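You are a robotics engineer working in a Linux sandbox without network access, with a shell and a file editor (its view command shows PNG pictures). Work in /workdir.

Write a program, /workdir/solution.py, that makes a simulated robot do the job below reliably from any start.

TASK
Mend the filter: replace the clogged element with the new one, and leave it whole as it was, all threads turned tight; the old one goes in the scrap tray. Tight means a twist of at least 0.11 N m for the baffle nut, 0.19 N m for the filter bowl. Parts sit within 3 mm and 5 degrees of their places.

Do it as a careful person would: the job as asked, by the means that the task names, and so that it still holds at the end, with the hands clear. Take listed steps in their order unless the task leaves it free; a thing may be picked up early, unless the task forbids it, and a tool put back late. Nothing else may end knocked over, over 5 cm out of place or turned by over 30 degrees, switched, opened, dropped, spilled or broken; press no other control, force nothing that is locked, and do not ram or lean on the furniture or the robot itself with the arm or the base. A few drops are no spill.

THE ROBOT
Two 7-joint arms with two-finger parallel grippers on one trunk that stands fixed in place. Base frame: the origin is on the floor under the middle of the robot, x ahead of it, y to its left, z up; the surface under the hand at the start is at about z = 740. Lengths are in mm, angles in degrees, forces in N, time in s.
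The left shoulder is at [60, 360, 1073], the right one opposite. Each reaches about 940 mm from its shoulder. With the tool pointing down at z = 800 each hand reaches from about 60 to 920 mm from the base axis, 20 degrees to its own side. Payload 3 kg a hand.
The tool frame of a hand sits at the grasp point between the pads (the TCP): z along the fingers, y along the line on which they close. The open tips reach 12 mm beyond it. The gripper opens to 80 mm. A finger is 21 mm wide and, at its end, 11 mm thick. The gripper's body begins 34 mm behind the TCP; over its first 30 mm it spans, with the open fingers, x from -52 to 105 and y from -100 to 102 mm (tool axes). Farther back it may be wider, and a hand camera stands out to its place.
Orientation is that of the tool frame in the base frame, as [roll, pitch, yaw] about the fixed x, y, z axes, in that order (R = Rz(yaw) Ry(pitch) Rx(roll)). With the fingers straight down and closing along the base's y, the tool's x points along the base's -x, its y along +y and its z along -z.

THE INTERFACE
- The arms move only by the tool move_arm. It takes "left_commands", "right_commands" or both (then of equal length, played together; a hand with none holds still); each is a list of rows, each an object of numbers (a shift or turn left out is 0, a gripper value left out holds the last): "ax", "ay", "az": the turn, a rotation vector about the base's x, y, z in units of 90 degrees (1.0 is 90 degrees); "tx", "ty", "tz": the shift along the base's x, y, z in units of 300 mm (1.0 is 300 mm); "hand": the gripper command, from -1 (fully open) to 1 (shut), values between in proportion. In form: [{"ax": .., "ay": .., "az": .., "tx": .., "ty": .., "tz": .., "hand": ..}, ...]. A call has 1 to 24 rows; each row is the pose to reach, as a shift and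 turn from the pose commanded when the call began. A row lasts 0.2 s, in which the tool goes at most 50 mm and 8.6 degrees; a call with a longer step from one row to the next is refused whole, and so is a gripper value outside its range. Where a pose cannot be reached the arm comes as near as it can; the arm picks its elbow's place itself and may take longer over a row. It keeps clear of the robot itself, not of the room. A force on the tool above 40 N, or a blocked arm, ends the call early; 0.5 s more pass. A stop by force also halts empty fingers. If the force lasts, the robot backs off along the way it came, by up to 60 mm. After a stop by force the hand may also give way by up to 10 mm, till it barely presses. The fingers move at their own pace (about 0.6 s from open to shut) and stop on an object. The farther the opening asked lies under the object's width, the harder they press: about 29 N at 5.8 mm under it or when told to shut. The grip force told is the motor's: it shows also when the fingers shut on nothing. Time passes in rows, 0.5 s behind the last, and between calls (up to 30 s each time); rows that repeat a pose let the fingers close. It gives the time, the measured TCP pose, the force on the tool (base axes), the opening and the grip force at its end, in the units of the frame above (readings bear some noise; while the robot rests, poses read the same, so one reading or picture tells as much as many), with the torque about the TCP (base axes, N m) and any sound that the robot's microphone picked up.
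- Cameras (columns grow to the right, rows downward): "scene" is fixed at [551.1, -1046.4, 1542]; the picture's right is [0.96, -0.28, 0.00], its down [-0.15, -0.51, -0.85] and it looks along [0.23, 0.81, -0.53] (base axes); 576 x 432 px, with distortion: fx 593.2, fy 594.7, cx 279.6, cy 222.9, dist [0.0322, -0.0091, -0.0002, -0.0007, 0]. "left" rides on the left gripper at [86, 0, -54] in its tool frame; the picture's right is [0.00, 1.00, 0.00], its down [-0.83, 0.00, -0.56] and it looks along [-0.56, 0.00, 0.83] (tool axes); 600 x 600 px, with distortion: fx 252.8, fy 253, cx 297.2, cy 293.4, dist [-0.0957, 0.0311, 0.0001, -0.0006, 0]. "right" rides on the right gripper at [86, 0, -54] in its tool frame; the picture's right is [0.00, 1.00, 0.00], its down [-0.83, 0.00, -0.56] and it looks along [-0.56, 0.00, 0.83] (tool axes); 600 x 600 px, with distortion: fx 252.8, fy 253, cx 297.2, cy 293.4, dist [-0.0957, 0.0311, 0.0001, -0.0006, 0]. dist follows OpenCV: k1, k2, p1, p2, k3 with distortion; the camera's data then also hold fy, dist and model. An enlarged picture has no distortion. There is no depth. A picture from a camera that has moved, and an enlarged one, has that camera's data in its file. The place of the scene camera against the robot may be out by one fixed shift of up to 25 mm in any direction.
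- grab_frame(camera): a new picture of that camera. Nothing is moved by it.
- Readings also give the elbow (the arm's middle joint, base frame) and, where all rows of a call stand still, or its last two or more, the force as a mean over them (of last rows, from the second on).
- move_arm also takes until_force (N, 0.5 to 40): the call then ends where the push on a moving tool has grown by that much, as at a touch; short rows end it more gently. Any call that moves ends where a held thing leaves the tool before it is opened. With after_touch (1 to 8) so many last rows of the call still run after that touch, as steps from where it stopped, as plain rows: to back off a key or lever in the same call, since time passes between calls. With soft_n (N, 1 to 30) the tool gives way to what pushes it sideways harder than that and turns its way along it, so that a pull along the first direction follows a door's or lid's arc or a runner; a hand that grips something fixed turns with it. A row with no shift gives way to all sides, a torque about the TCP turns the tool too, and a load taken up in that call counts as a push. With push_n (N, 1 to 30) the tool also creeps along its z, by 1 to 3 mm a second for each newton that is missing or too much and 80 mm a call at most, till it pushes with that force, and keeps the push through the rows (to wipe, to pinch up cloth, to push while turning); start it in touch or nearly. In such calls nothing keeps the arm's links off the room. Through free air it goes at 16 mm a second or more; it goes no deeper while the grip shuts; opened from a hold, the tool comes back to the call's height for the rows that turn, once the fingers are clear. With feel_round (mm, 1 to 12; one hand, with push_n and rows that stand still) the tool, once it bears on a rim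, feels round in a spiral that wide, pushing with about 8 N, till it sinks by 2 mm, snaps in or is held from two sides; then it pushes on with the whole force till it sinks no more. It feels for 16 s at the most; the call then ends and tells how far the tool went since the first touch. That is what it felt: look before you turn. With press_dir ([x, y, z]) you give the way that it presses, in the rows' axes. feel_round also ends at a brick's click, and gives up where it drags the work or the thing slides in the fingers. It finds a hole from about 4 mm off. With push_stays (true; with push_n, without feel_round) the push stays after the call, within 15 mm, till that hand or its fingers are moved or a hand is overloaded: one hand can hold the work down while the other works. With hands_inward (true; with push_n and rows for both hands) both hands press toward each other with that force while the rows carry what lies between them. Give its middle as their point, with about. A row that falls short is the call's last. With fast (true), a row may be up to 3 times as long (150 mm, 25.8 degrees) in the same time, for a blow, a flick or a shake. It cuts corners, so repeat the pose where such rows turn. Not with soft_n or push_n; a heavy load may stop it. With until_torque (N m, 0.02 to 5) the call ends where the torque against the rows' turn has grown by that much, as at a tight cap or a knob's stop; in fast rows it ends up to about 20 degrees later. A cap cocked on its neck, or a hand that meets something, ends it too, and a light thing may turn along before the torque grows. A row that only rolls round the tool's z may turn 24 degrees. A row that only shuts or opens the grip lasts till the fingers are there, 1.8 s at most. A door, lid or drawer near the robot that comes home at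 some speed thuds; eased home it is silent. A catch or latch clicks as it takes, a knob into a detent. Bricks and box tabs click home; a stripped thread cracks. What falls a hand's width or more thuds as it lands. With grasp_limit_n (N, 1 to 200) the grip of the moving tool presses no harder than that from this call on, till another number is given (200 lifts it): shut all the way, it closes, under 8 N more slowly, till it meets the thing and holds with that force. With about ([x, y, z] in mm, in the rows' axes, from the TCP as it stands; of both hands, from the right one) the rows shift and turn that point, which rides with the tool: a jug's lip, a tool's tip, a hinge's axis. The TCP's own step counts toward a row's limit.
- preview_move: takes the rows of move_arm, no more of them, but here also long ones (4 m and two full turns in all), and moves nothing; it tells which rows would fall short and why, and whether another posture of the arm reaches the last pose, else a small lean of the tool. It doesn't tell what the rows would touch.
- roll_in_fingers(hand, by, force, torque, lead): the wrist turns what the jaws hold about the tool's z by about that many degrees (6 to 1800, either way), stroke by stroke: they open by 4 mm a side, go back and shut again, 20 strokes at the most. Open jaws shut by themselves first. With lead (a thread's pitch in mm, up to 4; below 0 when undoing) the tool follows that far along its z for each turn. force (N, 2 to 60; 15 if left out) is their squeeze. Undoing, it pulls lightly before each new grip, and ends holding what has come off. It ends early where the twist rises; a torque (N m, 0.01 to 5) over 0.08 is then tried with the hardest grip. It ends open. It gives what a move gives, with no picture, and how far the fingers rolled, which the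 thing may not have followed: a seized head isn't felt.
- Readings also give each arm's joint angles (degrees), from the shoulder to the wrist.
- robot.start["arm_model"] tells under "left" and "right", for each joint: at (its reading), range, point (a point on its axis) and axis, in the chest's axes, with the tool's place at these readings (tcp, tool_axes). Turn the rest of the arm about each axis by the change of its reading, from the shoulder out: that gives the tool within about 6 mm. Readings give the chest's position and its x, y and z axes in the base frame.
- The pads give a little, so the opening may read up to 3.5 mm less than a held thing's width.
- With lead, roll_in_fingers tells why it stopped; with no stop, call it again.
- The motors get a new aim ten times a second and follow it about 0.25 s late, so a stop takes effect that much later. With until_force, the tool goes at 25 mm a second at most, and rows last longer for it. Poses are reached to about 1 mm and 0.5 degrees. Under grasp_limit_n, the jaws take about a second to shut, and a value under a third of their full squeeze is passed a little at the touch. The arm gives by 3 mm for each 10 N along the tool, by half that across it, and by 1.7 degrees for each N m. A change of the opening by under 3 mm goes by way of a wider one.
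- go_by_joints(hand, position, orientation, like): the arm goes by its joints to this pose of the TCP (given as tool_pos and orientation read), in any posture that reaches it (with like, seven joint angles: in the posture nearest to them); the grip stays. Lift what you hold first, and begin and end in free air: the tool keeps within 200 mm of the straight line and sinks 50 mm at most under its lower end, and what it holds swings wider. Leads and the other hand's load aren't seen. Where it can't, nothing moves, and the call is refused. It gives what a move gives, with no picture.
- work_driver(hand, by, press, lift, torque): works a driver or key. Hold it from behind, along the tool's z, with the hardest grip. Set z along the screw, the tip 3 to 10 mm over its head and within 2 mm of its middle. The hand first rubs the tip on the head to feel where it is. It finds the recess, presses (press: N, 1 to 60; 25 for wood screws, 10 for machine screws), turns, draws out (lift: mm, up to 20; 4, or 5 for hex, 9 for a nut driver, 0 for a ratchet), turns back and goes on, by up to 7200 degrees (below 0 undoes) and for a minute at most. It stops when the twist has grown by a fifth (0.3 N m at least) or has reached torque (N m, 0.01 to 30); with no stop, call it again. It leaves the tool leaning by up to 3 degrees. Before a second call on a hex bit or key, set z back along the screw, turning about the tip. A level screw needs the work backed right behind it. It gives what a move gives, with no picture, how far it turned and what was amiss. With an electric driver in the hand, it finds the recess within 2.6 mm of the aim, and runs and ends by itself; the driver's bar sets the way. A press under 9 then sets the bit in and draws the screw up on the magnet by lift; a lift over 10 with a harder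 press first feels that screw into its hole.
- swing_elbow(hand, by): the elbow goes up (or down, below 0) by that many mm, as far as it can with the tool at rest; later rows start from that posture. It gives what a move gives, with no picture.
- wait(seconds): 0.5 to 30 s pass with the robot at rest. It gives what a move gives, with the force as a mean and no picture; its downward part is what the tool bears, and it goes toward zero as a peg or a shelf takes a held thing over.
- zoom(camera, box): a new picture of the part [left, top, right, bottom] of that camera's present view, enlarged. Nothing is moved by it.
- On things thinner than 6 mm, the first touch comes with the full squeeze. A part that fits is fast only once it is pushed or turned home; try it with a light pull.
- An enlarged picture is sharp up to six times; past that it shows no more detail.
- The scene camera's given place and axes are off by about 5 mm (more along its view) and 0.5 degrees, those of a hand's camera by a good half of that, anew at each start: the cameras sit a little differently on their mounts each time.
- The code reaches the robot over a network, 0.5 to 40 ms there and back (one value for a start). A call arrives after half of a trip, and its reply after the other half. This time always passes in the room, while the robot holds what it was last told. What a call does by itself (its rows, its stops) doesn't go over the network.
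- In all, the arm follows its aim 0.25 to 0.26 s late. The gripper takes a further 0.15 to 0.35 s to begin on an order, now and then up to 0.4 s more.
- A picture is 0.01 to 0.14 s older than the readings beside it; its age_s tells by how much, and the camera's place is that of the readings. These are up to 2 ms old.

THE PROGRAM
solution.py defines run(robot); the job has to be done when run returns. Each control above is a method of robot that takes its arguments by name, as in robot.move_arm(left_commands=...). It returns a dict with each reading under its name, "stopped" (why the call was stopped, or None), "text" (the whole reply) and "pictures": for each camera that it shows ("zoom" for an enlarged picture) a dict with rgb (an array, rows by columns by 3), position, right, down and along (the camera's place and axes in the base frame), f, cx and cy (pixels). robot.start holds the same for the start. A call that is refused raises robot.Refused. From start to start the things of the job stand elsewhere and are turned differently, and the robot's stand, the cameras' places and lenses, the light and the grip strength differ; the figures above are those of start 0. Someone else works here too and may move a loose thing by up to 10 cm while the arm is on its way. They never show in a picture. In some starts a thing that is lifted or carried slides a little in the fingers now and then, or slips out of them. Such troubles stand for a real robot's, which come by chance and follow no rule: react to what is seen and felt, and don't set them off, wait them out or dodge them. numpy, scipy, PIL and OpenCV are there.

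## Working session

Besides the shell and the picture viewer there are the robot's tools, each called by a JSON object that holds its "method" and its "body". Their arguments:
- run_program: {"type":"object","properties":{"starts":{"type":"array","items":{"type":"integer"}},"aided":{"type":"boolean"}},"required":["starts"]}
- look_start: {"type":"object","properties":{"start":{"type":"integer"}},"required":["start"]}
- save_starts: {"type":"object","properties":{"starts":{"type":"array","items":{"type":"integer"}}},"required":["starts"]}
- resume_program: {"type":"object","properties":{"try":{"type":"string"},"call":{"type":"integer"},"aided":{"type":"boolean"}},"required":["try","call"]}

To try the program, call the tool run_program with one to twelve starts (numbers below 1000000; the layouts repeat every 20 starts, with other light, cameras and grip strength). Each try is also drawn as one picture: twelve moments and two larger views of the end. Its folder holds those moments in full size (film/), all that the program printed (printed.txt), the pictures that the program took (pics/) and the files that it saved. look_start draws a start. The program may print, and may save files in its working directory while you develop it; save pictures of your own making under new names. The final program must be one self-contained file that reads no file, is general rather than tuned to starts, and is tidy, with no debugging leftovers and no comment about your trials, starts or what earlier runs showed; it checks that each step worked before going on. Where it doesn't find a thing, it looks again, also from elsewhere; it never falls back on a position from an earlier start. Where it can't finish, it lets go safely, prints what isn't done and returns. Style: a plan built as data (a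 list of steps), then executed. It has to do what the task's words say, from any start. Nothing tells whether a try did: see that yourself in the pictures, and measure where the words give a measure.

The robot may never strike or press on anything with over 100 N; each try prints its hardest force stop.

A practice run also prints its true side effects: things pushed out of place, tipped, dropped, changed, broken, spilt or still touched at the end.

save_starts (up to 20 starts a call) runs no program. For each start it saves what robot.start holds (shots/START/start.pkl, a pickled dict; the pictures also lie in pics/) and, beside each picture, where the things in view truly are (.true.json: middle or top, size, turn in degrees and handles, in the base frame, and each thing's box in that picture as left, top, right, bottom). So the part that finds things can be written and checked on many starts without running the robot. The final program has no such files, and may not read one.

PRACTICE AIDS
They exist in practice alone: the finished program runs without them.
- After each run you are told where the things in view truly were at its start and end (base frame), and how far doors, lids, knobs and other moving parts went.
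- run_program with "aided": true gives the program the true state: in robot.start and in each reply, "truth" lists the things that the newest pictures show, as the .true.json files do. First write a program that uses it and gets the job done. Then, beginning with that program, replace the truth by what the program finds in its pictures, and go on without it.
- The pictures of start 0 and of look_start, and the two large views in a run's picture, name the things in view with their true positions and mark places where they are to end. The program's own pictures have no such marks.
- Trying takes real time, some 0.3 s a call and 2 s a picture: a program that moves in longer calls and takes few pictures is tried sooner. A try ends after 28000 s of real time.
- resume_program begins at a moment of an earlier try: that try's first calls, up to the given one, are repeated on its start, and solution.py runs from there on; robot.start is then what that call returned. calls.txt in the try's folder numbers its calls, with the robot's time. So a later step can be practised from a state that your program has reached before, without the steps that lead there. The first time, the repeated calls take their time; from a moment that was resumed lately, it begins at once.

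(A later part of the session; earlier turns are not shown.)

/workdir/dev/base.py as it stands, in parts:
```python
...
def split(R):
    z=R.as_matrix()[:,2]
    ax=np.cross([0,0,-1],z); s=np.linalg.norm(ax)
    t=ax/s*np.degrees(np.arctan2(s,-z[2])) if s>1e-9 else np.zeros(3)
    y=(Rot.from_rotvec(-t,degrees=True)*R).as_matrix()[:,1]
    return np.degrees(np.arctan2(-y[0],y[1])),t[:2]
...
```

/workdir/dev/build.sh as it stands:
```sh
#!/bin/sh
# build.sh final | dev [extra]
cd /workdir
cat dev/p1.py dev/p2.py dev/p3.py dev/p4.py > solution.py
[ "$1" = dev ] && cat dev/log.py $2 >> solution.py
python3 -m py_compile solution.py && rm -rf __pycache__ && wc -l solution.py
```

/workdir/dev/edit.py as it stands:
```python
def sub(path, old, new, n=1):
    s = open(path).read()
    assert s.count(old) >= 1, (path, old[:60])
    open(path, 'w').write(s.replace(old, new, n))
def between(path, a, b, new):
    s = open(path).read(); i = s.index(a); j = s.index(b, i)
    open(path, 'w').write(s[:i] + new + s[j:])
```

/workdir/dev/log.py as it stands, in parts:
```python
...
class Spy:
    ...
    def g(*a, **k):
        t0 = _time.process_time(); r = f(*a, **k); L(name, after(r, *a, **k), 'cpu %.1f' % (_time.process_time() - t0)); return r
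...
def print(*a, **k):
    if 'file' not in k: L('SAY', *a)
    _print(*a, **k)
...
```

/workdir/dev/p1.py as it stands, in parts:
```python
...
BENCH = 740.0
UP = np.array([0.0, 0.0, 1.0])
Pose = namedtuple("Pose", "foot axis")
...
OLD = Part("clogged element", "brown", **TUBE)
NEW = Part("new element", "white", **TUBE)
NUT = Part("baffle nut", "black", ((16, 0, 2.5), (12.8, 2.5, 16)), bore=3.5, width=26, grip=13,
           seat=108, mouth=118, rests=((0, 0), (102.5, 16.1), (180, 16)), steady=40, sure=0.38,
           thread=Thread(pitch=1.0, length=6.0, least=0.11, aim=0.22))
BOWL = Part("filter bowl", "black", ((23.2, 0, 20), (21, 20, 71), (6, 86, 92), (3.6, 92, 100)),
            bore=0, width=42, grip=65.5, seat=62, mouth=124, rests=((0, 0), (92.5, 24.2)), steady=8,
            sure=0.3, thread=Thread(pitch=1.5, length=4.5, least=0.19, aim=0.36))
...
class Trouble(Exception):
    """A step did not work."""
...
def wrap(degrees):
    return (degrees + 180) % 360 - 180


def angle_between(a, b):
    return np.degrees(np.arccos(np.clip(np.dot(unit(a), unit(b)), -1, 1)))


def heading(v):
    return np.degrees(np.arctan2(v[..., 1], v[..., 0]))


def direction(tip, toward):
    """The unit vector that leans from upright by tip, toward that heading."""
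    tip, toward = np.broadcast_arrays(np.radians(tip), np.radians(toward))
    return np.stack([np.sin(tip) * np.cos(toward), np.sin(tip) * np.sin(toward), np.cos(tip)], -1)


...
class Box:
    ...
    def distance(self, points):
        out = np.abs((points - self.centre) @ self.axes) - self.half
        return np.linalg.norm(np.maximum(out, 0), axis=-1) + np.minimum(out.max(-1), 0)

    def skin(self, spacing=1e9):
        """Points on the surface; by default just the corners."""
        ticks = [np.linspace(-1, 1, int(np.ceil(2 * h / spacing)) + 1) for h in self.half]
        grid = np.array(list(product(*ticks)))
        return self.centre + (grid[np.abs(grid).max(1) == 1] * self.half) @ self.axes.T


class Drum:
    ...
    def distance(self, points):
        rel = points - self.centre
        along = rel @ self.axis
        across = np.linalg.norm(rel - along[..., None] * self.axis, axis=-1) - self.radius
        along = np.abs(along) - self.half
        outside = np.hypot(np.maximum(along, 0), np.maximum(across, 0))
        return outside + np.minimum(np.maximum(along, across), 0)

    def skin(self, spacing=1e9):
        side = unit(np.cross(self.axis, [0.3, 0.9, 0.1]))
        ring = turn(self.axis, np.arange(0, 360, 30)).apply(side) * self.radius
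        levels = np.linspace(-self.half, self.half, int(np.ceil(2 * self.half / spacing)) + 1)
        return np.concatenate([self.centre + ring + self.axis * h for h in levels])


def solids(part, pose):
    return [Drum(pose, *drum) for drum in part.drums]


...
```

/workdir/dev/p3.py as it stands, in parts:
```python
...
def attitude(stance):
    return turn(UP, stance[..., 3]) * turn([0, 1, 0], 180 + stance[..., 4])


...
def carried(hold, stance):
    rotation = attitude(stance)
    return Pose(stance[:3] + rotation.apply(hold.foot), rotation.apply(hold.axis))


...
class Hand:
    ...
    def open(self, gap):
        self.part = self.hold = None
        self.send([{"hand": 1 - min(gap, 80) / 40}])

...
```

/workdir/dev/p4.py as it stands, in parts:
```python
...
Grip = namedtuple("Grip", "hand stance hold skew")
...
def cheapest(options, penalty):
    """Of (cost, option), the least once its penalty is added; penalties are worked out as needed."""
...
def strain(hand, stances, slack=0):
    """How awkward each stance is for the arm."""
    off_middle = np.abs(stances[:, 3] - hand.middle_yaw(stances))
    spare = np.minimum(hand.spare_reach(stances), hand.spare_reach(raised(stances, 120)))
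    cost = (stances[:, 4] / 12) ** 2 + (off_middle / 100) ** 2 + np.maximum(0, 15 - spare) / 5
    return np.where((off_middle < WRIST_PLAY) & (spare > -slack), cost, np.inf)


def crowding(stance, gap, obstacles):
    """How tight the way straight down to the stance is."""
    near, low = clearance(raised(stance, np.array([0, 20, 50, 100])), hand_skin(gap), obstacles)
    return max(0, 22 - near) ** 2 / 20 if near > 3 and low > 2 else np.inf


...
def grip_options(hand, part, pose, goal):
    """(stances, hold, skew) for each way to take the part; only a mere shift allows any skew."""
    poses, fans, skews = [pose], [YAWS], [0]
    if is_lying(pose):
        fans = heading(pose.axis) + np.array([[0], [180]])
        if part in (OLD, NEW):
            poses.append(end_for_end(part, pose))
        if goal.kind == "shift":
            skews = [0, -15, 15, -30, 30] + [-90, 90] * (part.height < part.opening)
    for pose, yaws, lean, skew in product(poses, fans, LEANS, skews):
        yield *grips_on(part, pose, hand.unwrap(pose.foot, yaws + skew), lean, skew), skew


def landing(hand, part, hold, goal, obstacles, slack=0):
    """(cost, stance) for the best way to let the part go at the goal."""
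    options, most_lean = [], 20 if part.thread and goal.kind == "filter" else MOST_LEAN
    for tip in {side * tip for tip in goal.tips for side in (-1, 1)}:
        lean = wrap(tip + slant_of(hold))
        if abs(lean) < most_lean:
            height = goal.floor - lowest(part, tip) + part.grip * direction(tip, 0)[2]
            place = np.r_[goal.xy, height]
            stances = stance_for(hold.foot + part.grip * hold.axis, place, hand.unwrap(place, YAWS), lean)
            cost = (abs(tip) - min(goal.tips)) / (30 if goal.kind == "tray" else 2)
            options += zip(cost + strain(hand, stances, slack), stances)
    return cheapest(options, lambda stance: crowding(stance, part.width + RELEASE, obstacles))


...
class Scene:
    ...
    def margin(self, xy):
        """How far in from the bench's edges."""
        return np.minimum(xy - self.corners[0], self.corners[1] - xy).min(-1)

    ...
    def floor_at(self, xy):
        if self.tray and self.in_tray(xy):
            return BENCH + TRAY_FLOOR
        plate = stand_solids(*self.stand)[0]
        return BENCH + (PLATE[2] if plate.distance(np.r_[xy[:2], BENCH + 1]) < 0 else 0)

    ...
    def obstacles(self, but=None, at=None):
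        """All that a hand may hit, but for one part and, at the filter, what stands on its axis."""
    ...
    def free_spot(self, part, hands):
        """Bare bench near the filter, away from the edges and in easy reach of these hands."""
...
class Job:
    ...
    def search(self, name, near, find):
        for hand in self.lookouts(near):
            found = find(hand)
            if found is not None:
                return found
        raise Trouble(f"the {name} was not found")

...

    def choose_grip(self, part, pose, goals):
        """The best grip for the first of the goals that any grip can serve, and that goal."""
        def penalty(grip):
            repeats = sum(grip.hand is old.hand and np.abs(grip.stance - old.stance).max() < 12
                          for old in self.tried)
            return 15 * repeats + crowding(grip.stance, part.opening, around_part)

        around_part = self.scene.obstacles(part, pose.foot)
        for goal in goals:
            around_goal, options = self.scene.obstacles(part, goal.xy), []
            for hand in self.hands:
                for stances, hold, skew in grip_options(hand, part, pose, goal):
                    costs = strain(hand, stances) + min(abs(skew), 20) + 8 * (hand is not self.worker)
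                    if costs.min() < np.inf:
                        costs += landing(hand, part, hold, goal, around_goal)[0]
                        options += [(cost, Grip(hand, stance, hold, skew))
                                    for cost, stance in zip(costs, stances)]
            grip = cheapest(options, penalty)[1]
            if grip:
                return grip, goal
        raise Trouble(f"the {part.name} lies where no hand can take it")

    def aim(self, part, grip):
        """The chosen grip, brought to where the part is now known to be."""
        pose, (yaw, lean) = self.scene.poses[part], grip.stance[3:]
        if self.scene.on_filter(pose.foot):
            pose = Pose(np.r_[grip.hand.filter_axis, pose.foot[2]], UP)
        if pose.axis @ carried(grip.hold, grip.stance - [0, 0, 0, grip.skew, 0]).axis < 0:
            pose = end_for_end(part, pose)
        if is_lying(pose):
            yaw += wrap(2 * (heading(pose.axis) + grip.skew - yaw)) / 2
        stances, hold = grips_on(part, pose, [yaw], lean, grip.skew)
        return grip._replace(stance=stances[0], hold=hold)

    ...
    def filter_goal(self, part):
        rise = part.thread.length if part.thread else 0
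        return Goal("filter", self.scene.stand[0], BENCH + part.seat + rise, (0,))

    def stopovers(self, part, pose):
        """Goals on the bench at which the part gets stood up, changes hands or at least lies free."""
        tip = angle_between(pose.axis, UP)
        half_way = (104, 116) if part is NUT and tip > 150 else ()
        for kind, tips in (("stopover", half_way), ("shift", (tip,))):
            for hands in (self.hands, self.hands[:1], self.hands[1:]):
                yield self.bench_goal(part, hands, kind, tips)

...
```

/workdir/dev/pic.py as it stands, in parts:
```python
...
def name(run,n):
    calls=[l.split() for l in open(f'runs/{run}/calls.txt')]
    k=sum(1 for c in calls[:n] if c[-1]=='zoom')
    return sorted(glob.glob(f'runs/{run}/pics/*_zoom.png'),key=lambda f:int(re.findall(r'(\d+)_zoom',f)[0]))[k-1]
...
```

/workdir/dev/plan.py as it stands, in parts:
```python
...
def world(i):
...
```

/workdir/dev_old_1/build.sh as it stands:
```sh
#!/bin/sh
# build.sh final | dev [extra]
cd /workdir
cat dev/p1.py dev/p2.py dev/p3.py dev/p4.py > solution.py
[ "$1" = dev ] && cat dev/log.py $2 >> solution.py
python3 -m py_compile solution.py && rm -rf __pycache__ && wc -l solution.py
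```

```bash
cd /workdir; python3 - <<'EOF'
exec(open('dev/edit.py').read())
sub('dev/p4.py', "skews = [0, -15, 15, -30, 30] + [-90, 90] * (part.height < part.opening)", "skews = range(-90, 90, 15) if part.height < part.opening else range(-30, 31, 15)")
sub('dev/p4.py', '''            cost = (abs(tip) - min(goal.tips)) / (30 if goal.kind == "tray" else 2)
            options += zip(cost + strain(hand, stances, slack), stances)
''', '''            costs = strain(hand, stances, slack) + (abs(tip) - min(goal.tips)) / (30 if goal.kind == "tray" else 2)
            if goal.kind == "shift" and 45 < abs(tip) < 135:
                # A lying part is easiest to stand up with its top toward the shoulder.
                tops = heading(attitude(stances).apply(hold.axis))
                costs += (wrap(tops - heading(hand.shoulder - place)) / 25) ** 2
            options += zip(costs, stances)
''')
between('dev/p4.py', '    def choose_grip(', '    def aim(', '''    def choose_grip(self, part, pose, goals):
        """The best grip for the first of the goals that any grip can serve, and that goal."""
        around_part, tightness = self.scene.obstacles(part, pose.foot), {}

        def penalty(grip):
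            here, held = tuple(grip.stance.round()), (grip.hand, *np.round(np.ravel(grip.hold), 1))
            if here not in tightness:
                tightness[here] = crowding(grip.stance, part.opening, around_part)
            if tightness[here] < np.inf and held not in arrival:
                arrival[held] = landing(grip.hand, part, grip.hold, goal, around_goal)[0]
            repeats = sum(grip.hand is old.hand and np.abs(grip.stance - old.stance).max() < 12
                          for old in self.tried)
            return tightness[here] + arrival.get(held, np.inf) + 15 * repeats

        for goal in goals:
            around_goal, arrival, options = self.scene.obstacles(part, goal.xy), {}, []
            for hand in self.hands:
                for stances, hold, skew in grip_options(hand, part, pose, goal):
                    costs = strain(hand, stances) + min(abs(skew), 20) + 8 * (hand is not self.worker)
                    options += [(cost, Grip(hand, stance, hold, skew)) for cost, stance in zip(costs, stances)]
            grip = cheapest(options, penalty)[1]
            if grip:
                return grip, goal
        raise Trouble(f"the {part.name} lies where no hand can take it")

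''')
EOF
dev/build.sh dev; cat > dev/plan2.py <<'EOF'
exec(open('/workdir/dev/plan.py').read().split("def show")[0])
import time,sys
def chainplan(j,p):
    out=[]; s=j.scene
    for k in range(6):
        pose=s.poses[p]
        try: grip,g=j.choose_grip(p,pose,chain([j.filter_goal(p)],j.stopovers(p,pose)))
        except Trouble as e: return out+['FAIL']
        ld=landing(grip.hand,p,grip.hold,g,s.obstacles(p,g.xy))[1]; new=carried(grip.hold,ld); tip=angle_between(new.axis,UP)
        out.append('%s%d/%d>%s%d t%d'%(grip.hand.name[0],grip.stance[4],grip.skew,g.kind[:2],ld[4],round(tip)))
        if g.kind=='filter': return out
        t,z=min(p.rests,key=lambda r:abs(r[0]-tip)-(25 if r[0]==0 else 0)); ax=direction(t,heading(new.axis)+grip.skew*0)
        s.poses[p]=Pose(np.r_[g.xy-p.grip*ax[:2],BENCH+z],ax)
    return out+['LOOP']
def one(seed):
    rng=np.random.default_rng(seed); j,c=world(seed%20); s=j.scene
    p,rest=((NEW,1),(NUT,1),(NUT,2),(BOWL,1),(NEW,0),(BOWL,0))[seed%6]
    for q in (BOWL,NUT,OLD,NEW): s.poses.pop(q)
    if p is not BOWL: s.poses[BOWL]=Pose(np.r_[s.free_spot(BOWL,[j.worker]),BENCH],UP)
    while True:
        xy=c+rng.normal(0,100,2); tip,z=p.rests[rest]; ax=direction(tip,rng.uniform(0,360))
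        pose=Pose(np.r_[xy-p.height/2*ax[:2],s.floor_at(xy)+z],ax)
        pts=np.concatenate([d.skin(8) for d in solids(p,pose)])
        if min(b.distance(pts).min() for b in s.obstacles())>-0.5 and s.margin(xy)>0: break
    s.poses[p]=pose; t=time.time(); r=chainplan(j,p)
    return '%3d %-11s %3d rel %s h %4d y %d: %s %.0fs'%(seed,p.name,tip,xy-c,heading(ax),c[1],' | '.join(r),time.time()-t)
if __name__=='__main__':
    from multiprocessing import Pool
    with Pool() as P:
        R=P.map(one,range(int(sys.argv[1]),int(sys.argv[2])),1)
    bad=[r for r in R if 'FAIL' in r or 'LOOP' in r]
    print('\n'.join(R[:18])); print(len(bad),'of',len(R)); print('\n'.join(bad))
EOF
nproc; OMP_NUM_THREADS=1 OPENBLAS_NUM_THREADS=1 timeout 500 python3 dev/plan2.py 0 120
```

```text
1515 solution.py
2
  0 new element  90 rel [130.  95.] h -164 y -100: FAIL 5s
  1 baffle nut  102 rel [35. 82.] h   51 y -250: r8/45>sh7 t102 | r-24/0>st38 t40 | r0/0>fi0 t0 5s
  2 baffle nut  180 rel [-33.  77.] h   98 y 0: l-24/0>st40 t116 | r0/0>sh0 t102 | r40/0>st-30 t32 | r-8/0>fi-8 t0 12s
  3 filter bowl  92 rel [332.  23.] h -173 y -150: FAIL 1s
  4 new element   0 rel [-65. -17.] h    0 y 50: l-16/0>fi-16 t0 3s
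  5 filter bowl   0 rel [ -80. -132.] h -180 y -100: r0/0>fi0 t0 0s
  6 new element  90 rel [105. 178.] h  132 y 0: l16/45>sh16 t90 | r48/0>fi-42 t0 3s
  7 baffle nut  102 rel [-89. -45.] h  -45 y 0: r8/30>sh8 t102 | r40/0>st-30 t32 | r-8/0>fi-8 t0 7s
  8 baffle nut  180 rel [-174. -134.] h  114 y 0: r32/0>st-32 t116 | r0/0>sh0 t102 | r40/0>st-30 t32 | r-8/0>fi-8 t0 14s
  9 filter bowl  92 rel [ 66. 114.] h  -30 y -150: FAIL 1s
 10 new element   0 rel [-110.  -73.] h    0 y -50: r0/0>fi0 t0 0s
 11 filter bowl   0 rel [  3. 136.] h -180 y -50: r-16/0>fi-16 t0 0s
 12 new element  90 rel [ -1. 105.] h   68 y 50: l-8/45>sh-8 t90 | l48/0>fi-42 t0 5s
 13 baffle nut  102 rel [  7. 132.] h  -19 y -150: r8/-60>sh7 t102 | r-24/0>st38 t40 | r0/0>fi0 t0 5s
 14 baffle nut  180 rel [ 70. -98.] h -107 y -100: r-16/0>st48 t116 | r-16/0>st46 t40 | r0/0>fi0 t0 4s
 15 filter bowl  92 rel [-143.  -94.] h -154 y -50: r40/0>st-44 t8 | r0/0>fi0 t0 1s
 16 new element   0 rel [-59.  63.] h    0 y -100: r-8/0>fi-8 t0 2s
 17 filter bowl   0 rel [110.  34.] h -180 y 50: l24/0>st24 t0 | l0/0>fi0 t0 1s
19 of 120
  0 new element  90 rel [130.  95.] h -164 y -100: FAIL 5s
  3 filter bowl  92 rel [332.  23.] h -173 y -150: FAIL 1s
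  9 filter bowl  92 rel [ 66. 114.] h  -30 y -150: FAIL 1s
 24 new element  90 rel [135.  34.] h -153 y 50: FAIL 4s
 27 filter bowl  92 rel [125.  78.] h   43 y 0: FAIL 1s
 37 baffle nut  102 rel [ 90. -46.] h   24 y 50: FAIL 3s
 38 baffle nut  180 rel [145.  14.] h  -24 y -100: FAIL 0s
 44 baffle nut  180 rel [145.  10.] h  146 y 50: FAIL 0s
 45 filter bowl  92 rel [ 84. -15.] h  -79 y -100: FAIL 1s
 49 baffle nut  102 rel [ 57. 138.] h  141 y -150: FAIL 3s
 57 filter bowl  92 rel [133.  16.] h   56 y 50: FAIL 1s
 63 filter bowl  92 rel [141.  20.] h  148 y -150: FAIL 1s
 68 baffle nut  180 rel [187.  86.] h -117 y 0: FAIL 0s
 81 filter bowl  92 rel [57. 78.] h  -31 y -250: FAIL 2s
 87 filter bowl  92 rel [82.  4.] h  -96 y 0: FAIL 1s
 91 baffle nut  102 rel [12. 72.] h  -65 y -50: FAIL 3s
104 baffle nut  180 rel [218. -28.] h -127 y 50: FAIL 0s
106 new element   0 rel [88. 32.] h    0 y 0: FAIL 1s
117 filter bowl  92 rel [-0. 91.] h -142 y 50: l0/15>sh0 t92 | l8/0>sh8 t92 | l8/0>sh8 t92 | l8/0>sh8 t92 | l8/0>sh8 t92 | l8/0>sh8 t92 | LOOP 5s
```

{"method": "run_program", "body": {"starts": [1,7,42,43,44,53,55,57,58,65,46,49], "aided": true}}

```text
start 1: the program ran to its end; ended at 761 s after 563 calls; force stops 0; side effects: none; picture: runs/015_start1/film.png
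truly, at the start (base frame, mm): new element middle [847.0, -281.0, 756.0], turned -88.0 degrees; baffle nut middle [765.0, -250.0, 856.0], turned -90.0 degrees; filter bowl middle [765.0, -250.0, 852.0], turned -90.0 degrees; clogged element middle [765.0, -250.0, 832.0], turned -90.0 degrees; scrap tray top [805.0, -30.0, 744.0], turned -90.0 degrees
truly, at the end (base frame, mm): new element middle [765.0, -251.0, 832.0], turned -49.0 degrees; baffle nut middle [765.0, -250.0, 856.0], turned -1.0 degrees; filter bowl middle [765.0, -250.0, 852.0], turned 131.0 degrees; clogged element middle [807.0, -30.0, 760.0], turned -140.0 degrees; scrap tray top [805.0, -30.0, 744.0], turned -90.0 degrees
put the new element on the stem: row 1 steps farther than a row can; nothing moved
The filter is mended.

start 7: the program ran to its end; ended at 943 s after 800 calls; force stops 0; side effects: af baffle is still touched; picture: runs/015_start7/film.png
truly, at the start (base frame, mm): new element middle [663.0, 48.0, 756.0], turned 0.0 degrees; baffle nut middle [765.0, 0.0, 856.0], turned -90.0 degrees; filter bowl middle [765.0, 0.0, 852.0], turned -90.0 degrees; clogged element middle [765.0, 0.0, 832.0], turned -90.0 degrees; scrap tray top [805.0, 220.0, 744.0], turned -90.0 degrees
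truly, at the end (base frame, mm): new element middle [764.0, 0.0, 832.0], turned 51.0 degrees; baffle nut middle [765.0, 0.0, 856.0], turned 100.0 degrees; filter bowl middle [759.0, -181.0, 790.0], turned 124.0 degrees; clogged element middle [805.0, 221.0, 760.0], turned -19.0 degrees; scrap tray top [805.0, 220.0, 744.0], turned -90.0 degrees; leaflet middle [1017.0, -40.0, 873.0], turned -91.0 degrees; scrap tray middle [805.0, 220.0, 757.0], turned -90.0 degrees
screw the baffle nut tight: the baffle nut is not yet tight
^^^^^^^
  File "solution.py", line 1299, in nip_up
    if twist > 0.8 * aim and hand.mean_twist() > aim:
                             ~~~~~~~~~~~~~~~^^
  File "solution.py", line 1482, in g
    t0 = _time.process_time(); r = f(*a, **k); L(name, after(r, *a, **k), 'cpu %.1f' % (_time.process_time() - t0)); return r
                                   ~^^^^^^^^^
  File "solution.py", line 722, in mean_twist
    self.reply = self.robot.wait(seconds=0.5)
                 ~~~~~~~~~~~~~~~^^^^^^^^^^^^^
  File "solution.py", line 1461, in f
    if _S['n'] > 800 or _S['t'] > 1200: raise RuntimeError('dev cap')
                                        ^^^^^^^^^^^^^^^^^^^^^^^^^^^^^
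RuntimeError: dev cap

start 42: the program ran to its end; ended at 832 s after 629 calls; force stops 0; side effects: none; picture: runs/015_start42/film.png
truly, at the start (base frame, mm): new element middle [818.0, -172.0, 756.0], turned -26.0 degrees; baffle nut middle [765.0, 0.0, 856.0], turned -90.0 degrees; filter bowl middle [765.0, 0.0, 852.0], turned -90.0 degrees; clogged element middle [765.0, 0.0, 832.0], turned -90.0 degrees; scrap tray top [805.0, 220.0, 744.0], turned -90.0 degrees
truly, at the end (base frame, mm): new element middle [765.0, 0.0, 832.0], turned 3.0 degrees; baffle nut middle [765.0, 0.0, 856.0], turned -46.0 degrees; filter bowl middle [765.0, 0.0, 852.0], turned 134.0 degrees; clogged element middle [805.0, 217.0, 760.0], turned -19.0 degrees; scrap tray top [805.0, 220.0, 744.0], turned -90.0 degrees; scrap tray middle [805.0, 220.0, 757.0], turned -90.0 degrees
put the baffle nut on: the baffle nut slipped out of the fingers
The filter is mended.

start 43: the program ran to its end; ended at 939 s after 800 calls; force stops 1, the hardest at 58 N; side effects: af baffle is still touched; picture: runs/015_start43/film.png
truly, at the start (base frame, mm): new element middle [767.0, -306.0, 756.0], turned -76.0 degrees; baffle nut middle [765.0, -150.0, 856.0], turned -90.0 degrees; filter bowl middle [765.0, -150.0, 852.0], turned -90.0 degrees; clogged element middle [765.0, -150.0, 832.0], turned -90.0 degrees; scrap tray top [805.0, 70.0, 744.0], turned -90.0 degrees
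truly, at the end (base frame, mm): new element middle [765.0, -149.0, 832.0], turned -107.0 degrees; baffle nut middle [765.0, -150.0, 856.0], turned 2.0 degrees; filter bowl middle [699.0, -406.0, 790.0], turned 16.0 degrees; clogged element middle [812.0, 65.0, 760.0], turned -140.0 degrees; scrap tray top [805.0, 70.0, 744.0], turned -90.0 degrees; scrap tray middle [805.0, 70.0, 757.0], turned -90.0 degrees; leaflet middle [1050.0, -156.0, 873.0], turned -91.0 degrees
set the filter bowl aside: the right hand was held up on its way
screw the baffle nut tight: the baffle nut is not yet tight
^^^^^^^
  File "solution.py", line 1299, in nip_up
    if twist > 0.8 * aim and hand.mean_twist() > aim:
                             ~~~~~~~~~~~~~~~^^
  File "solution.py", line 1482, in g
    t0 = _time.process_time(); r = f(*a, **k); L(name, after(r, *a, **k), 'cpu %.1f' % (_time.process_time() - t0)); return r
                                   ~^^^^^^^^^
  File "solution.py", line 722, in mean_twist
    self.reply = self.robot.wait(seconds=0.5)
                 ~~~~~~~~~~~~~~~^^^^^^^^^^^^^
  File "solution.py", line 1461, in f
    if _S['n'] > 800 or _S['t'] > 1200: raise RuntimeError('dev cap')
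                                        ^^^^^^^^^^^^^^^^^^^^^^^^^^^^^
RuntimeError: dev cap

start 44: the program ran to its end; ended at 1166 s after 800 calls; force stops 4, the hardest at 40 N; side effects: none; picture: runs/015_start44/film.png
truly, at the start (base frame, mm): new element middle [795.0, -237.0, 756.0], turned -141.0 degrees; baffle nut middle [765.0, 50.0, 856.0], turned -90.0 degrees; filter bowl middle [765.0, 50.0, 852.0], turned -90.0 degrees; clogged element middle [765.0, 50.0, 832.0], turned -90.0 degrees; scrap tray top [805.0, 270.0, 744.0], turned -90.0 degrees; scrap tray middle [805.0, 270.0, 757.0], turned -90.0 degrees
truly, at the end (base frame, mm): new element middle [765.0, 50.0, 832.0], turned -171.0 degrees; baffle nut middle [765.0, 50.0, 856.0], turned 2.0 degrees; filter bowl middle [765.0, 50.0, 856.0], turned -29.0 degrees; clogged element middle [804.0, 268.0, 760.0], turned -17.0 degrees; scrap tray top [805.0, 270.0, 744.0], turned -90.0 degrees; scrap tray middle [805.0, 270.0, 757.0], turned -90.0 degrees; leaflet middle [1094.0, 174.0, 873.0], turned -71.0 degrees
put the filter bowl on: the left hand was held up on its way
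put the filter bowl on: the left hand was held up on its way
put the filter bowl on: the left hand was held up on its way
put the filter bowl on: the left hand was held up on its way
screw the filter bowl tight: the filter bowl did not run down to its seat and was taken off again
screw the filter bowl tight: the filter bowl did not run down to its seat and was taken off again
screw the filter bowl tight: the filter bowl did not run down to its seat and was taken off again
olution.py", line 1286, in run_down
    self.regrip(part, STROKE / 2)
    ~~~~~~~~~~~^^^^^^^^^^^^^^^^^^
  File "solution.py", line 1261, in regrip
    hand.shut_on(part)
    ~~~~~~~~~~~~^^^^^^
  File "solution.py", line 704, in shut_on
    self.send([{"hand": 1}])
    ~~~~~~~~~^^^^^^^^^^^^^^^
  File "solution.py", line 656, in send
    self.reply = self.robot.move_arm(**{f"{self.name}_commands": rows}, **options)
                 ~~~~~~~~~~~~~~~~~~~^^^^^^^^^^^^^^^^^^^^^^^^^^^^^^^^^^^^^^^^^^^^^^
  File "solution.py", line 1461, in f
    if _S['n'] > 800 or _S['t'] > 1200: raise RuntimeError('dev cap')
                                        ^^^^^^^^^^^^^^^^^^^^^^^^^^^^^
RuntimeError: dev cap

start 53: the program ran to its end; ended at 630 s after 436 calls; force stops 7, the hardest at 40 N; side effects: none; picture: runs/015_start53/film.png
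truly, at the start (base frame, mm): new element middle [708.0, -184.0, 756.0], turned 170.0 degrees; baffle nut middle [765.0, -150.0, 856.0], turned -90.0 degrees; filter bowl middle [765.0, -150.0, 852.0], turned -90.0 degrees; clogged element middle [765.0, -150.0, 832.0], turned -90.0 degrees; scrap tray top [805.0, 70.0, 744.0], turned -90.0 degrees; scrap tray middle [805.0, 70.0, 757.0], turned -90.0 degrees
truly, at the end (base frame, mm): new element middle [765.0, -150.0, 832.0], turned -132.0 degrees; baffle nut middle [765.0, -150.0, 856.0], turned 9.0 degrees; filter bowl middle [765.0, -150.0, 857.0], turned 137.0 degrees; clogged element middle [806.0, 70.0, 760.0], turned -140.0 degrees; scrap tray top [805.0, 70.0, 744.0], turned -90.0 degrees
put the filter bowl on: the right hand was held up on its way
put the filter bowl on: the right hand was held up on its way
put the filter bowl on: the right hand was held up on its way
put the filter bowl on: the right hand was held up on its way
put the filter bowl on: the right hand was held up on its way
put the filter bowl on: the right hand was held up on its way
put the filter bowl on: the right hand was held up on its way
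Not done: put the filter bowl on; screw the filter bowl tight; draw the hands clear.

start 55: the program ran to its end; ended at 981 s after 800 calls; force stops 0; side effects: af baffle is still touched; picture: runs/015_start55/film.png
truly, at the start (base frame, mm): new element middle [847.0, -242.0, 756.0], turned 175.0 degrees; baffle nut middle [765.0, -50.0, 856.0], turned -90.0 degrees; filter bowl middle [765.0, -50.0, 852.0], turned -90.0 degrees; clogged element middle [765.0, -50.0, 832.0], turned -90.0 degrees; scrap tray top [805.0, 170.0, 744.0], turned -90.0 degrees
truly, at the end (base frame, mm): new element middle [765.0, -51.0, 832.0], turned -165.0 degrees; baffle nut middle [765.0, -50.0, 856.0], turned 47.0 degrees; filter bowl middle [710.0, -233.0, 790.0], turned 12.0 degrees; clogged element middle [803.0, 167.0, 760.0], turned -59.0 degrees; scrap tray top [805.0, 170.0, 744.0], turned -90.0 degrees; scrap tray middle [805.0, 170.0, 757.0], turned -90.0 degrees; leaflet middle [1105.0, 72.0, 873.0], turned -79.0 degrees
set the filter bowl aside: the filter bowl slipped out of the fingers
screw the baffle nut tight: the baffle nut is not yet tight
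^^^^^^^
  File "solution.py", line 1299, in nip_up
    if twist > 0.8 * aim and hand.mean_twist() > aim:
                             ~~~~~~~~~~~~~~~^^
  File "solution.py", line 1482, in g
    t0 = _time.process_time(); r = f(*a, **k); L(name, after(r, *a, **k), 'cpu %.1f' % (_time.process_time() - t0)); return r
                                   ~^^^^^^^^^
  File "solution.py", line 722, in mean_twist
    self.reply = self.robot.wait(seconds=0.5)
                 ~~~~~~~~~~~~~~~^^^^^^^^^^^^^
  File "solution.py", line 1461, in f
    if _S['n'] > 800 or _S['t'] > 1200: raise RuntimeError('dev cap')
                                        ^^^^^^^^^^^^^^^^^^^^^^^^^^^^^
RuntimeError: dev cap

start 57: the program ran to its end; ended at 997 s after 800 calls; force stops 0; side effects: af baffle is still touched; picture: runs/015_start57/film.png
truly, at the start (base frame, mm): new element middle [758.0, -33.0, 756.0], turned 99.0 degrees; baffle nut middle [765.0, 50.0, 856.0], turned -90.0 degrees; filter bowl middle [765.0, 50.0, 852.0], turned -90.0 degrees; clogged element middle [765.0, 50.0, 832.0], turned -90.0 degrees; scrap tray top [805.0, 270.0, 744.0], turned -90.0 degrees; scrap tray middle [805.0, 270.0, 757.0], turned -90.0 degrees
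truly, at the end (base frame, mm): new element middle [765.0, 49.0, 832.0], turned 145.0 degrees; baffle nut middle [765.0, 50.0, 856.0], turned 1.0 degrees; filter bowl middle [663.0, 41.0, 790.0], turned -98.0 degrees; clogged element middle [805.0, 266.0, 760.0], turned -17.0 degrees; scrap tray top [805.0, 270.0, 744.0], turned -90.0 degrees; scrap tray middle [805.0, 270.0, 757.0], turned -90.0 degrees; leaflet middle [1061.0, 88.0, 873.0], turned -106.0 degrees
set the filter bowl aside: the filter bowl slipped out of the fingers
set the filter bowl aside: the filter bowl slipped out of the fingers
put the new element on the stem: the new element slipped out of the fingers
screw the baffle nut tight: the baffle nut is not yet tight
^^^^^^^
  File "solution.py", line 1299, in nip_up
    if twist > 0.8 * aim and hand.mean_twist() > aim:
                             ~~~~~~~~~~~~~~~^^
  File "solution.py", line 1482, in g
    t0 = _time.process_time(); r = f(*a, **k); L(name, after(r, *a, **k), 'cpu %.1f' % (_time.process_time() - t0)); return r
                                   ~^^^^^^^^^
  File "solution.py", line 722, in mean_twist
    self.reply = self.robot.wait(seconds=0.5)
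                 ~~~~~~~~~~~~~~~^^^^^^^^^^^^^
  File "solution.py", line 1461, in f
    if _S['n'] > 800 or _S['t'] > 1200: raise RuntimeError('dev cap')
                                        ^^^^^^^^^^^^^^^^^^^^^^^^^^^^^
RuntimeError: dev cap

start 58: the program ran to its end; ended at 1104 s after 800 calls; force stops 1, the hardest at 40 N; side effects: af bowl is still touched; picture: runs/015_start58/film.png
truly, at the start (base frame, mm): new element middle [709.0, 2.0, 756.0], turned 62.0 degrees; baffle nut middle [765.0, -100.0, 856.0], turned -90.0 degrees; filter bowl middle [765.0, -100.0, 852.0], turned -90.0 degrees; clogged element middle [765.0, -100.0, 832.0], turned -90.0 degrees; scrap tray top [805.0, 120.0, 744.0], turned -90.0 degrees
truly, at the end (base frame, mm): new element middle [765.0, -100.0, 832.0], turned 52.0 degrees; baffle nut middle [765.0, -100.0, 856.0], turned 117.0 degrees; filter bowl middle [765.0, -100.0, 852.0], turned 139.0 degrees; clogged element middle [808.0, 124.0, 760.0], turned -48.0 degrees; scrap tray top [805.0, 120.0, 744.0], turned -90.0 degrees; scrap tray middle [805.0, 120.0, 757.0], turned -90.0 degrees; leaflet middle [1049.0, -145.0, 873.0], turned -75.0 degrees
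put the filter bowl on: the right hand was held up on its way
screw the filter bowl tight: the filter bowl did not run down to its seat and was taken off again
screw the filter bowl tight: the filter bowl did not run down to its seat and was taken off again
screw the filter bowl tight: the filter bowl did not run down to its seat and was taken off again
^^^^^^^
  File "solution.py", line 1299, in nip_up
    if twist > 0.8 * aim and hand.mean_twist() > aim:
                             ~~~~~~~~~~~~~~~^^
  File "solution.py", line 1482, in g
    t0 = _time.process_time(); r = f(*a, **k); L(name, after(r, *a, **k), 'cpu %.1f' % (_time.process_time() - t0)); return r
                                   ~^^^^^^^^^
  File "solution.py", line 722, in mean_twist
    self.reply = self.robot.wait(seconds=0.5)
                 ~~~~~~~~~~~~~~~^^^^^^^^^^^^^
  File "solution.py", line 1461, in f
    if _S['n'] > 800 or _S['t'] > 1200: raise RuntimeError('dev cap')
                                        ^^^^^^^^^^^^^^^^^^^^^^^^^^^^^
RuntimeError: dev cap

start 65: the program ran to its end; ended at 626 s after 398 calls; force stops 2, the hardest at 40 N; side effects: none; picture: runs/015_start65/film.png
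truly, at the start (base frame, mm): new element middle [774.0, -250.0, 756.0], turned -71.0 degrees; baffle nut middle [765.0, -100.0, 856.0], turned -90.0 degrees; filter bowl middle [765.0, -100.0, 852.0], turned -90.0 degrees; clogged element middle [765.0, -100.0, 832.0], turned -90.0 degrees; scrap tray top [805.0, 120.0, 744.0], turned -90.0 degrees
truly, at the end (base frame, mm): new element middle [765.0, -100.0, 832.0], turned -105.0 degrees; baffle nut middle [765.0, -100.0, 856.0], turned 111.0 degrees; filter bowl middle [596.0, -144.0, 762.0], turned 137.0 degrees; clogged element middle [807.0, 120.0, 760.0], turned -49.0 degrees; scrap tray top [805.0, 120.0, 744.0], turned -90.0 degrees
set the filter bowl aside: the filter bowl slipped out of the fingers
set the filter bowl aside: the right hand was held up on its way
set the filter bowl aside: the right hand was held up on its way
put the filter bowl on: the filter bowl slipped out of the fingers
put the filter bowl on: the left hand was held up on its way
put the filter bowl on: the left hand was held up on its way
put the filter bowl on: the left hand was held up on its way
put the filter bowl on: the left hand was held up on its way
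put the filter bowl on: the left hand was held up on its way
put the filter bowl on: the left hand was held up on its way
Not done: put the filter bowl on; screw the filter bowl tight; draw the hands clear.

start 46: the program ran to its end; ended at 382 s after 218 calls; force stops 0; side effects: none; picture: runs/015_start46/film.png
truly, at the start (base frame, mm): new element middle [731.0, -219.0, 756.0], turned -64.0 degrees; baffle nut middle [765.0, 0.0, 856.0], turned -90.0 degrees; filter bowl middle [765.0, 0.0, 852.0], turned -90.0 degrees; clogged element middle [765.0, 0.0, 832.0], turned -90.0 degrees; scrap tray top [805.0, 220.0, 744.0], turned -90.0 degrees
truly, at the end (base frame, mm): new element middle [765.0, 0.0, 832.0], turned -66.0 degrees; baffle nut middle [800.0, -72.0, 752.0], turned 171.0 degrees; filter bowl middle [669.0, -136.0, 790.0], turned 142.0 degrees; clogged element middle [805.0, 218.0, 760.0], turned -19.0 degrees; scrap tray top [805.0, 220.0, 744.0], turned -90.0 degrees; scrap tray middle [805.0, 220.0, 757.0], turned -90.0 degrees
put the baffle nut on: the baffle nut slipped out of the fingers
put the baffle nut on: the baffle nut slipped out of the fingers
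put the baffle nut on: there is no clear way for the right hand
put the baffle nut on: there is no clear way for the right hand
put the baffle nut on: there is no clear way for the right hand
put the baffle nut on: there is no clear way for the right hand
put the baffle nut on: there is no clear way for the right hand
Not done: put the baffle nut on; screw the baffle nut tight; put the filter bowl on; screw the filter bowl tight; draw the hands clear.

start 49: the program ran to its end; ended at 962 s after 800 calls; force stops 1, the hardest at 41 N; side effects: none; picture: runs/015_start49/film.png
truly, at the start (base frame, mm): new element middle [767.0, -259.0, 756.0], turned -118.0 degrees; baffle nut middle [765.0, -150.0, 856.0], turned -90.0 degrees; filter bowl middle [765.0, -150.0, 852.0], turned -90.0 degrees; clogged element middle [765.0, -150.0, 832.0], turned -90.0 degrees; scrap tray top [805.0, 70.0, 744.0], turned -90.0 degrees; scrap tray middle [805.0, 70.0, 757.0], turned -90.0 degrees
truly, at the end (base frame, mm): new element middle [765.0, -150.0, 832.0], turned -160.0 degrees; baffle nut middle [765.0, -150.0, 856.0], turned 4.0 degrees; filter bowl middle [684.0, -345.0, 790.0], turned 124.0 degrees; clogged element middle [804.0, 67.0, 760.0], turned -140.0 degrees; scrap tray top [805.0, 70.0, 744.0], turned -90.0 degrees; leaflet middle [1004.0, -155.0, 873.0], turned -89.0 degrees; scrap tray middle [805.0, 70.0, 757.0], turned -90.0 degrees
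put the new element on the stem: the right hand was held up on its way
screw the baffle nut tight: the baffle nut is not yet tight
y", line 678, in move
    return self.follow(line(self.stance, stance, step, twist), **options)
           ~~~~~~~~~~~^^^^^^^^^^^^^^^^^^^^^^^^^^^^^^^^^^^^^^^^^^^^^^^^^^^
  File "solution.py", line 662, in follow
    self.send(self.rows(leg), **options)
    ~~~~~~~~~^^^^^^^^^^^^^^^^^^^^^^^^^^^
  File "solution.py", line 656, in send
    self.reply = self.robot.move_arm(**{f"{self.name}_commands": rows}, **options)
                 ~~~~~~~~~~~~~~~~~~~^^^^^^^^^^^^^^^^^^^^^^^^^^^^^^^^^^^^^^^^^^^^^^
  File "solution.py", line 1461, in f
    if _S['n'] > 800 or _S['t'] > 1200: raise RuntimeError('dev cap')
                                        ^^^^^^^^^^^^^^^^^^^^^^^^^^^^^
RuntimeError: dev cap
```

```bash
cd /workdir; cat > dev/tq.py <<'EOF'
import re,sys
# torque trace of the tightening steps
for run in sys.argv[2:]:
    on=False; out=[]
    for l in open(f'runs/{run}/log.txt'):
        if 'STEP' in l: on=('screw the '+sys.argv[1]) in l and 'unscrew' not in l
        if not on: continue
        m=re.search(r'\. (\d+) \w (\d+) (\S*) .*?\[([-\d., ]+)\] \[([-\d., ]+)\] F \[([-\d., ]+)\] T (\S+) gap (\S+)',l)
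        if m:
            yaw=float(m[5].split(',')[2])
            out.append('|' if m[3].startswith('H') and m[3]=='H1.00' else '' if m[3].startswith('H') else ('%s%.0f:%s'%('*' if 'stopped' in l else '' if m[2]=='1' else 'L',yaw,m[7].replace('0.','.'))))
        elif 'mean_twist' in l: out.append('(%s)'%l.split()[2])
        elif 'nip_up' in l or 'height_on' in l or 'SAY' in l: out.append('\n  '+l.strip()[:110]+'\n')
    print(run,' '.join(o for o in out if o)[:int(2000)])
EOF
python3 dev/tq.py baffle 015_start7 015_start42 015_start53; python3 dev/tq.py filter 015_start1 015_start58
```

```text
015_start7 L28:-.02 L27:-.03 | L117:-.02 L27:-.02 | L117:.02 L27:-.04 | L117:.02 L27:.0 | L117:.0 L27:.0 | L117:.0 L27:-.01 | L117:-.01 L27:-.01 | L117:-.03 L28:-.03 | L157:.07 L28:.0 | 19:.0 11:.01 3:-.03 -5:.05 -13:.2 (0.052) -17:.14 -21:.23 (0.055) -24:.27 (0.068) -29:.24 (0.045) -33:.22 (-0.013) -37:.15 -41:.18 (-0.057) -44:.26 (0.038) -48:.26 (0.080) -52:.36 (0.108) -56:.41 (0.160) -60:.38 (0.128) -64:.36 (0.100) -68:.27 (0.060) -72:.23 (0.003) -77:.13 -81:.05 -88:.44 (0.147) -92:.23 (0.127) -97:.3 (0.102) -101:.16 -104:.19 (-0.058) -109:.09 -117:.3 (0.063) -120:.29 (0.203) -124:.33 (0.112) -128:.31 (0.163) -133:.13 L28:-.04 | 19:.25 (0.080) 15:.18 (0.010) 11:.17 7:.22 (-0.095) 3:.22 (0.033) -0:.4 (0.163) -4:.29 (0.137) -8:.33 (0.145) -12:.24 (0.060) -17:.26 (0.015) -21:.17 -25:.05 -32:.42 (0.187) -36:.34 (0.120) -40:.27 (0.080) -45:.28 (0.075) -49:.21 (-0.033) -53:.14 -57:.18 (-0.038) -60:.29 (0.107) -64:.36 (0.133) -68:.27 (0.110) -72:.33 (0.132) -77:.19 (0.023) -81:.15 -85:.1 -92:.36 (0.160) -96:.38 (0.140) -100:.35 (0.122) -104:.24 (0.067) -109:.17 -113:.14 -117:.15 
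  717.0 nip_up False rise 0.00 yaw -9 cpu 0.7
 L-117:.01 L-108:.02 L-108:-.01 L-108:.0 L-108:.02 
  722.6 height_on_filter baffle nut pic 577 0.81 rise 0.40 (array([765.,   0., 856.]), 0) cpu 0.2
 
  722.6 SAY screw the baffle nut tight: the baffle nut is not yet tight
 L-108:.0 L28:.02 L27:-.06 | 20:.27 (0.158) 16:.26 (0.067) 12:.2 (-0.010) 8:.19 (-0.033) 3:.04 -4:.41 (0.160) -8:.34 (0.142) -12:.32 (0.093) -16:.25 (0.085) -20:.11 -25:.1 -32:.27 (0.038) -36:.42 (0.178) -40:.32 (0.118) -44:.16 -48:.22 (0.037) -52:.13 -56:.11 -60:.16 -64:.24 (0.108) -68:.4 (0.162) -72:.34 (0.082) -76:.27 (0.092) -80:.09 -88:.01 -96:.27 (0.170) -100:.41 (0.168) -104:.28 (0.125) -108:.16 -112:.17 -116:.08 -124:.27 (0.080) -128:.4 (0.130) L28:.0 | 20:.31 (0.135) 16:.36 (0.117) 12:.32 (0.042) 8:.22 (0.038) 4:.18 (-0.082) -0:.08 -8:.28 (0.160) -12:.32 (0.133) -16:.3 
  tight = self.nip_up(part)
 
  File "solution.py", line 1299,
015_start42 L28:-.04 L27:.03 | L117:-.01 L28:.0 | L117:-.02 L28:-.01 | L117:.02 L28:-.02 | L117:-.01 L28:-.03 | L117:.0 L28:-.03 | L117:-.01 L28:-.01 | L117:-.03 L27:.0 | L157:-.04 L27:-.01 | 19:.0 11:.03 3:.02 -5:.03 -13:.1 -20:.1 -28:.16 -32:.2 (-0.048) -36:.29 (-0.017) -40:.36 (0.058) -44:.4 (0.102) -48:.41 (0.135) -52:.51 (0.178) -56:.5 (0.147) -60:.56 (0.202) -64:.53 (0.143) -68:.43 (0.063) -72:.36 (0.063) -76:.3 (-0.048) -80:.22 (-0.128) -84:.35 (-0.003) -88:.57 (0.187) -92:.44 (0.178) -96:.4 (0.063) -100:.39 (0.110) -104:.37 (-0.002) -108:.24 (-0.023) -112:.09 -120:.37 (0.210) -124:.47 (0.185) -128:.51 (0.133) -132:.24 (0.068) -136:.3 (0.070) L28:-.01 | 20:.48 (0.118) 16:.42 (0.018) 12:.3 (0.025) 7:.21 (-0.058) 4:.27 (0.018) 0:.47 (0.135) -4:.47 (0.202) -8:.44 (0.090) -12:.48 (0.018) -16:.35 (-0.072) -20:.31 (-0.060) -24:.22 (-0.152) -28:.26 (0.003) -32:.47 (0.192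) -36:.53 (0.238) 
  706.8 nip_up True rise 0.00 yaw 71 cpu 0.6
 L-37:-.01 L-108:-.05 
  711.8 height_on_filter baffle nut pic 544 0.78 rise 1.40 (array([765.,   0., 856.]), 0) cpu 0.2

015_start53 L17:-.01 L17:.02 | L107:.01 L17:-.01 | L106:.02 L17:-.04 | L106:-.05 L17:-.03 | L106:.0 L17:.01 | L106:-.05 L17:.01 | L107:-.01 L17:.01 | L106:-.04 L17:.0 | L147:.02 L17:-.01 | 9:-.01 1:.02 -7:-.01 -16:.07 -23:.13 -27:.13 -31:.2 (0.042) -35:.22 (0.022) -39:.31 (-0.013) -43:.18 (-0.068) -47:.23 (-0.015) -51:.38 (0.072) -55:.46 (0.117) -58:.5 (0.178) -62:.42 (0.182) -66:.64 (0.210) -70:.56 (0.263) 
  463.5 nip_up True rise 0.00 yaw 47 cpu 0.2
 L-72:.03 L-118:.0 L-118:-.03 L-118:-.02 L-118:-.01 
  470.6 height_on_filter baffle nut pic 320 0.80 rise 1.60 (array([ 765., -150.,  856.]), 0) cpu 0.2

015_start1 L9:.0 L9:-.02 | L98:-.02 L9:.05 | L98:-.06 L9:-.04 | L99:.03 L9:-.01 | L139:-.01 L9:-.02 | 1:-.02 -7:.01 -15:.13 -18:.25 -23:.28 -26:.28 -30:.69 (0.688) 
  751.8 nip_up True rise 0.00 yaw 95 cpu 0.0
 L-31:-.02 L-126:-.02 L-126:.03 
  758.5 height_on_filter filter bowl pic 562 0.54 rise 3.00 (array([ 765., -250.,  852.]), 0) cpu 0.2

015_start58 L21:-.02 L20:.04 | L110:-.02 L20:.01 | L110:-.03 L20:-.01 | L110:.01 L20:-.02 | L150:.0 L21:-.05 | 12:.02 4:.01 -3:.15 -8:.18 -11:.19 -15:.3 (0.288) -19:.28 -22:1.03 (0.965) 
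  631.5 nip_up True rise 0.00 yaw 91 cpu 0.1
 L-24:-.01 L-115:-.01 
  637.8 height_on_filter filter bowl pic 415 0.49 rise 2.40 (array([ 765., -100.,  852.]), 0) cpu 0.2
 -115:-.01 -115:.01 
  640.1 height_on_filter filter bowl pic 419 0.50 rise 2.20 (array([ 765., -100.,  852.]), 0) cpu 0.2
 L110:-.02 L110:-.04 | L20:.05 *20:.07 20:.02 L110:.02 | L20:.05 *20:-.01 20:.03 L109:.02 110:-.02 | L20:.0 *20:.03 20:.02 L109:-.01 110:-.05 | L20:.02 L20:.03 
  687.5 SAY screw the filter bowl tight: the filter bowl did not run down to its seat and was taken off again
 L20:.02 
  690.6 height_on_filter filter bowl pic 451 0.66 rise 3.40 (array([ 765., -100.,  857.]), 0) cpu 0.7
 20:.02 L20:-.01 | L110:-.04 L20:.01 | L109:-.07 L20:-.01 | L144:-.07 L20:-.01 | 12:-.01 4:.04 -4:-.01 -12:.02 -20:.03 -28:.04 -36:-.03 -44:-.03 -52:-.02 -60:.01 -68:.05 -76:.03 -84:.02 -92:.04 -100:.03 -108:.03 -116:.02 -124:.05 -132:.05 -140:.01 -148:-.02 -156:-.05 -164:.04 -172:-.05 180:.0 172:.0 164:.02 156:.02 148:-.04 140:-.04 132:.03 124:.01 116:.07 L20:-.01 | 12:-.01 4:-.04 -4:-.04 -12:.1 -20:.27 -24:.3 (0.208) -28:.35 (0.280) -32:.33 (0.262) -35:.71 (0.692) 
  790.0 nip_up True rise 0.00 yaw 79 cpu 0.2
 L-36:.03 L-116:-.02 L-115:-.02 L-115:.01 L-115:.0 
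  798.5 height_on_filter filter bowl pic 543 0.50 rise 2.60 (array([ 765., -100.,  852.]), 0) cpu 0.2
 -115:.01 -115:.01 L-115:.01 L-115:.01 L-115:.0 
  803.6 height_on_filter filter bowl pic 550 0.51 rise 2.40 (array([ 765., -100.,  852.]), 0) cpu 0.2
 L110:.03 L110:.0 | L20:.04 *21:.06 20:.0 L110:.03 | L20:.05 *20:.05 20:.02 L109:-.02 110:.02 | L20:.05 *20:-.04 20:.04 L110:.01 110:.02 | L20:.0 L20:.0 
  850.5 SAY screw the filter bowl tight: the filter bowl did not run down to its seat and was taken off again
 L20:.01 
  853.9 height_on_filter filter bowl pic 582 0.65 ris
```

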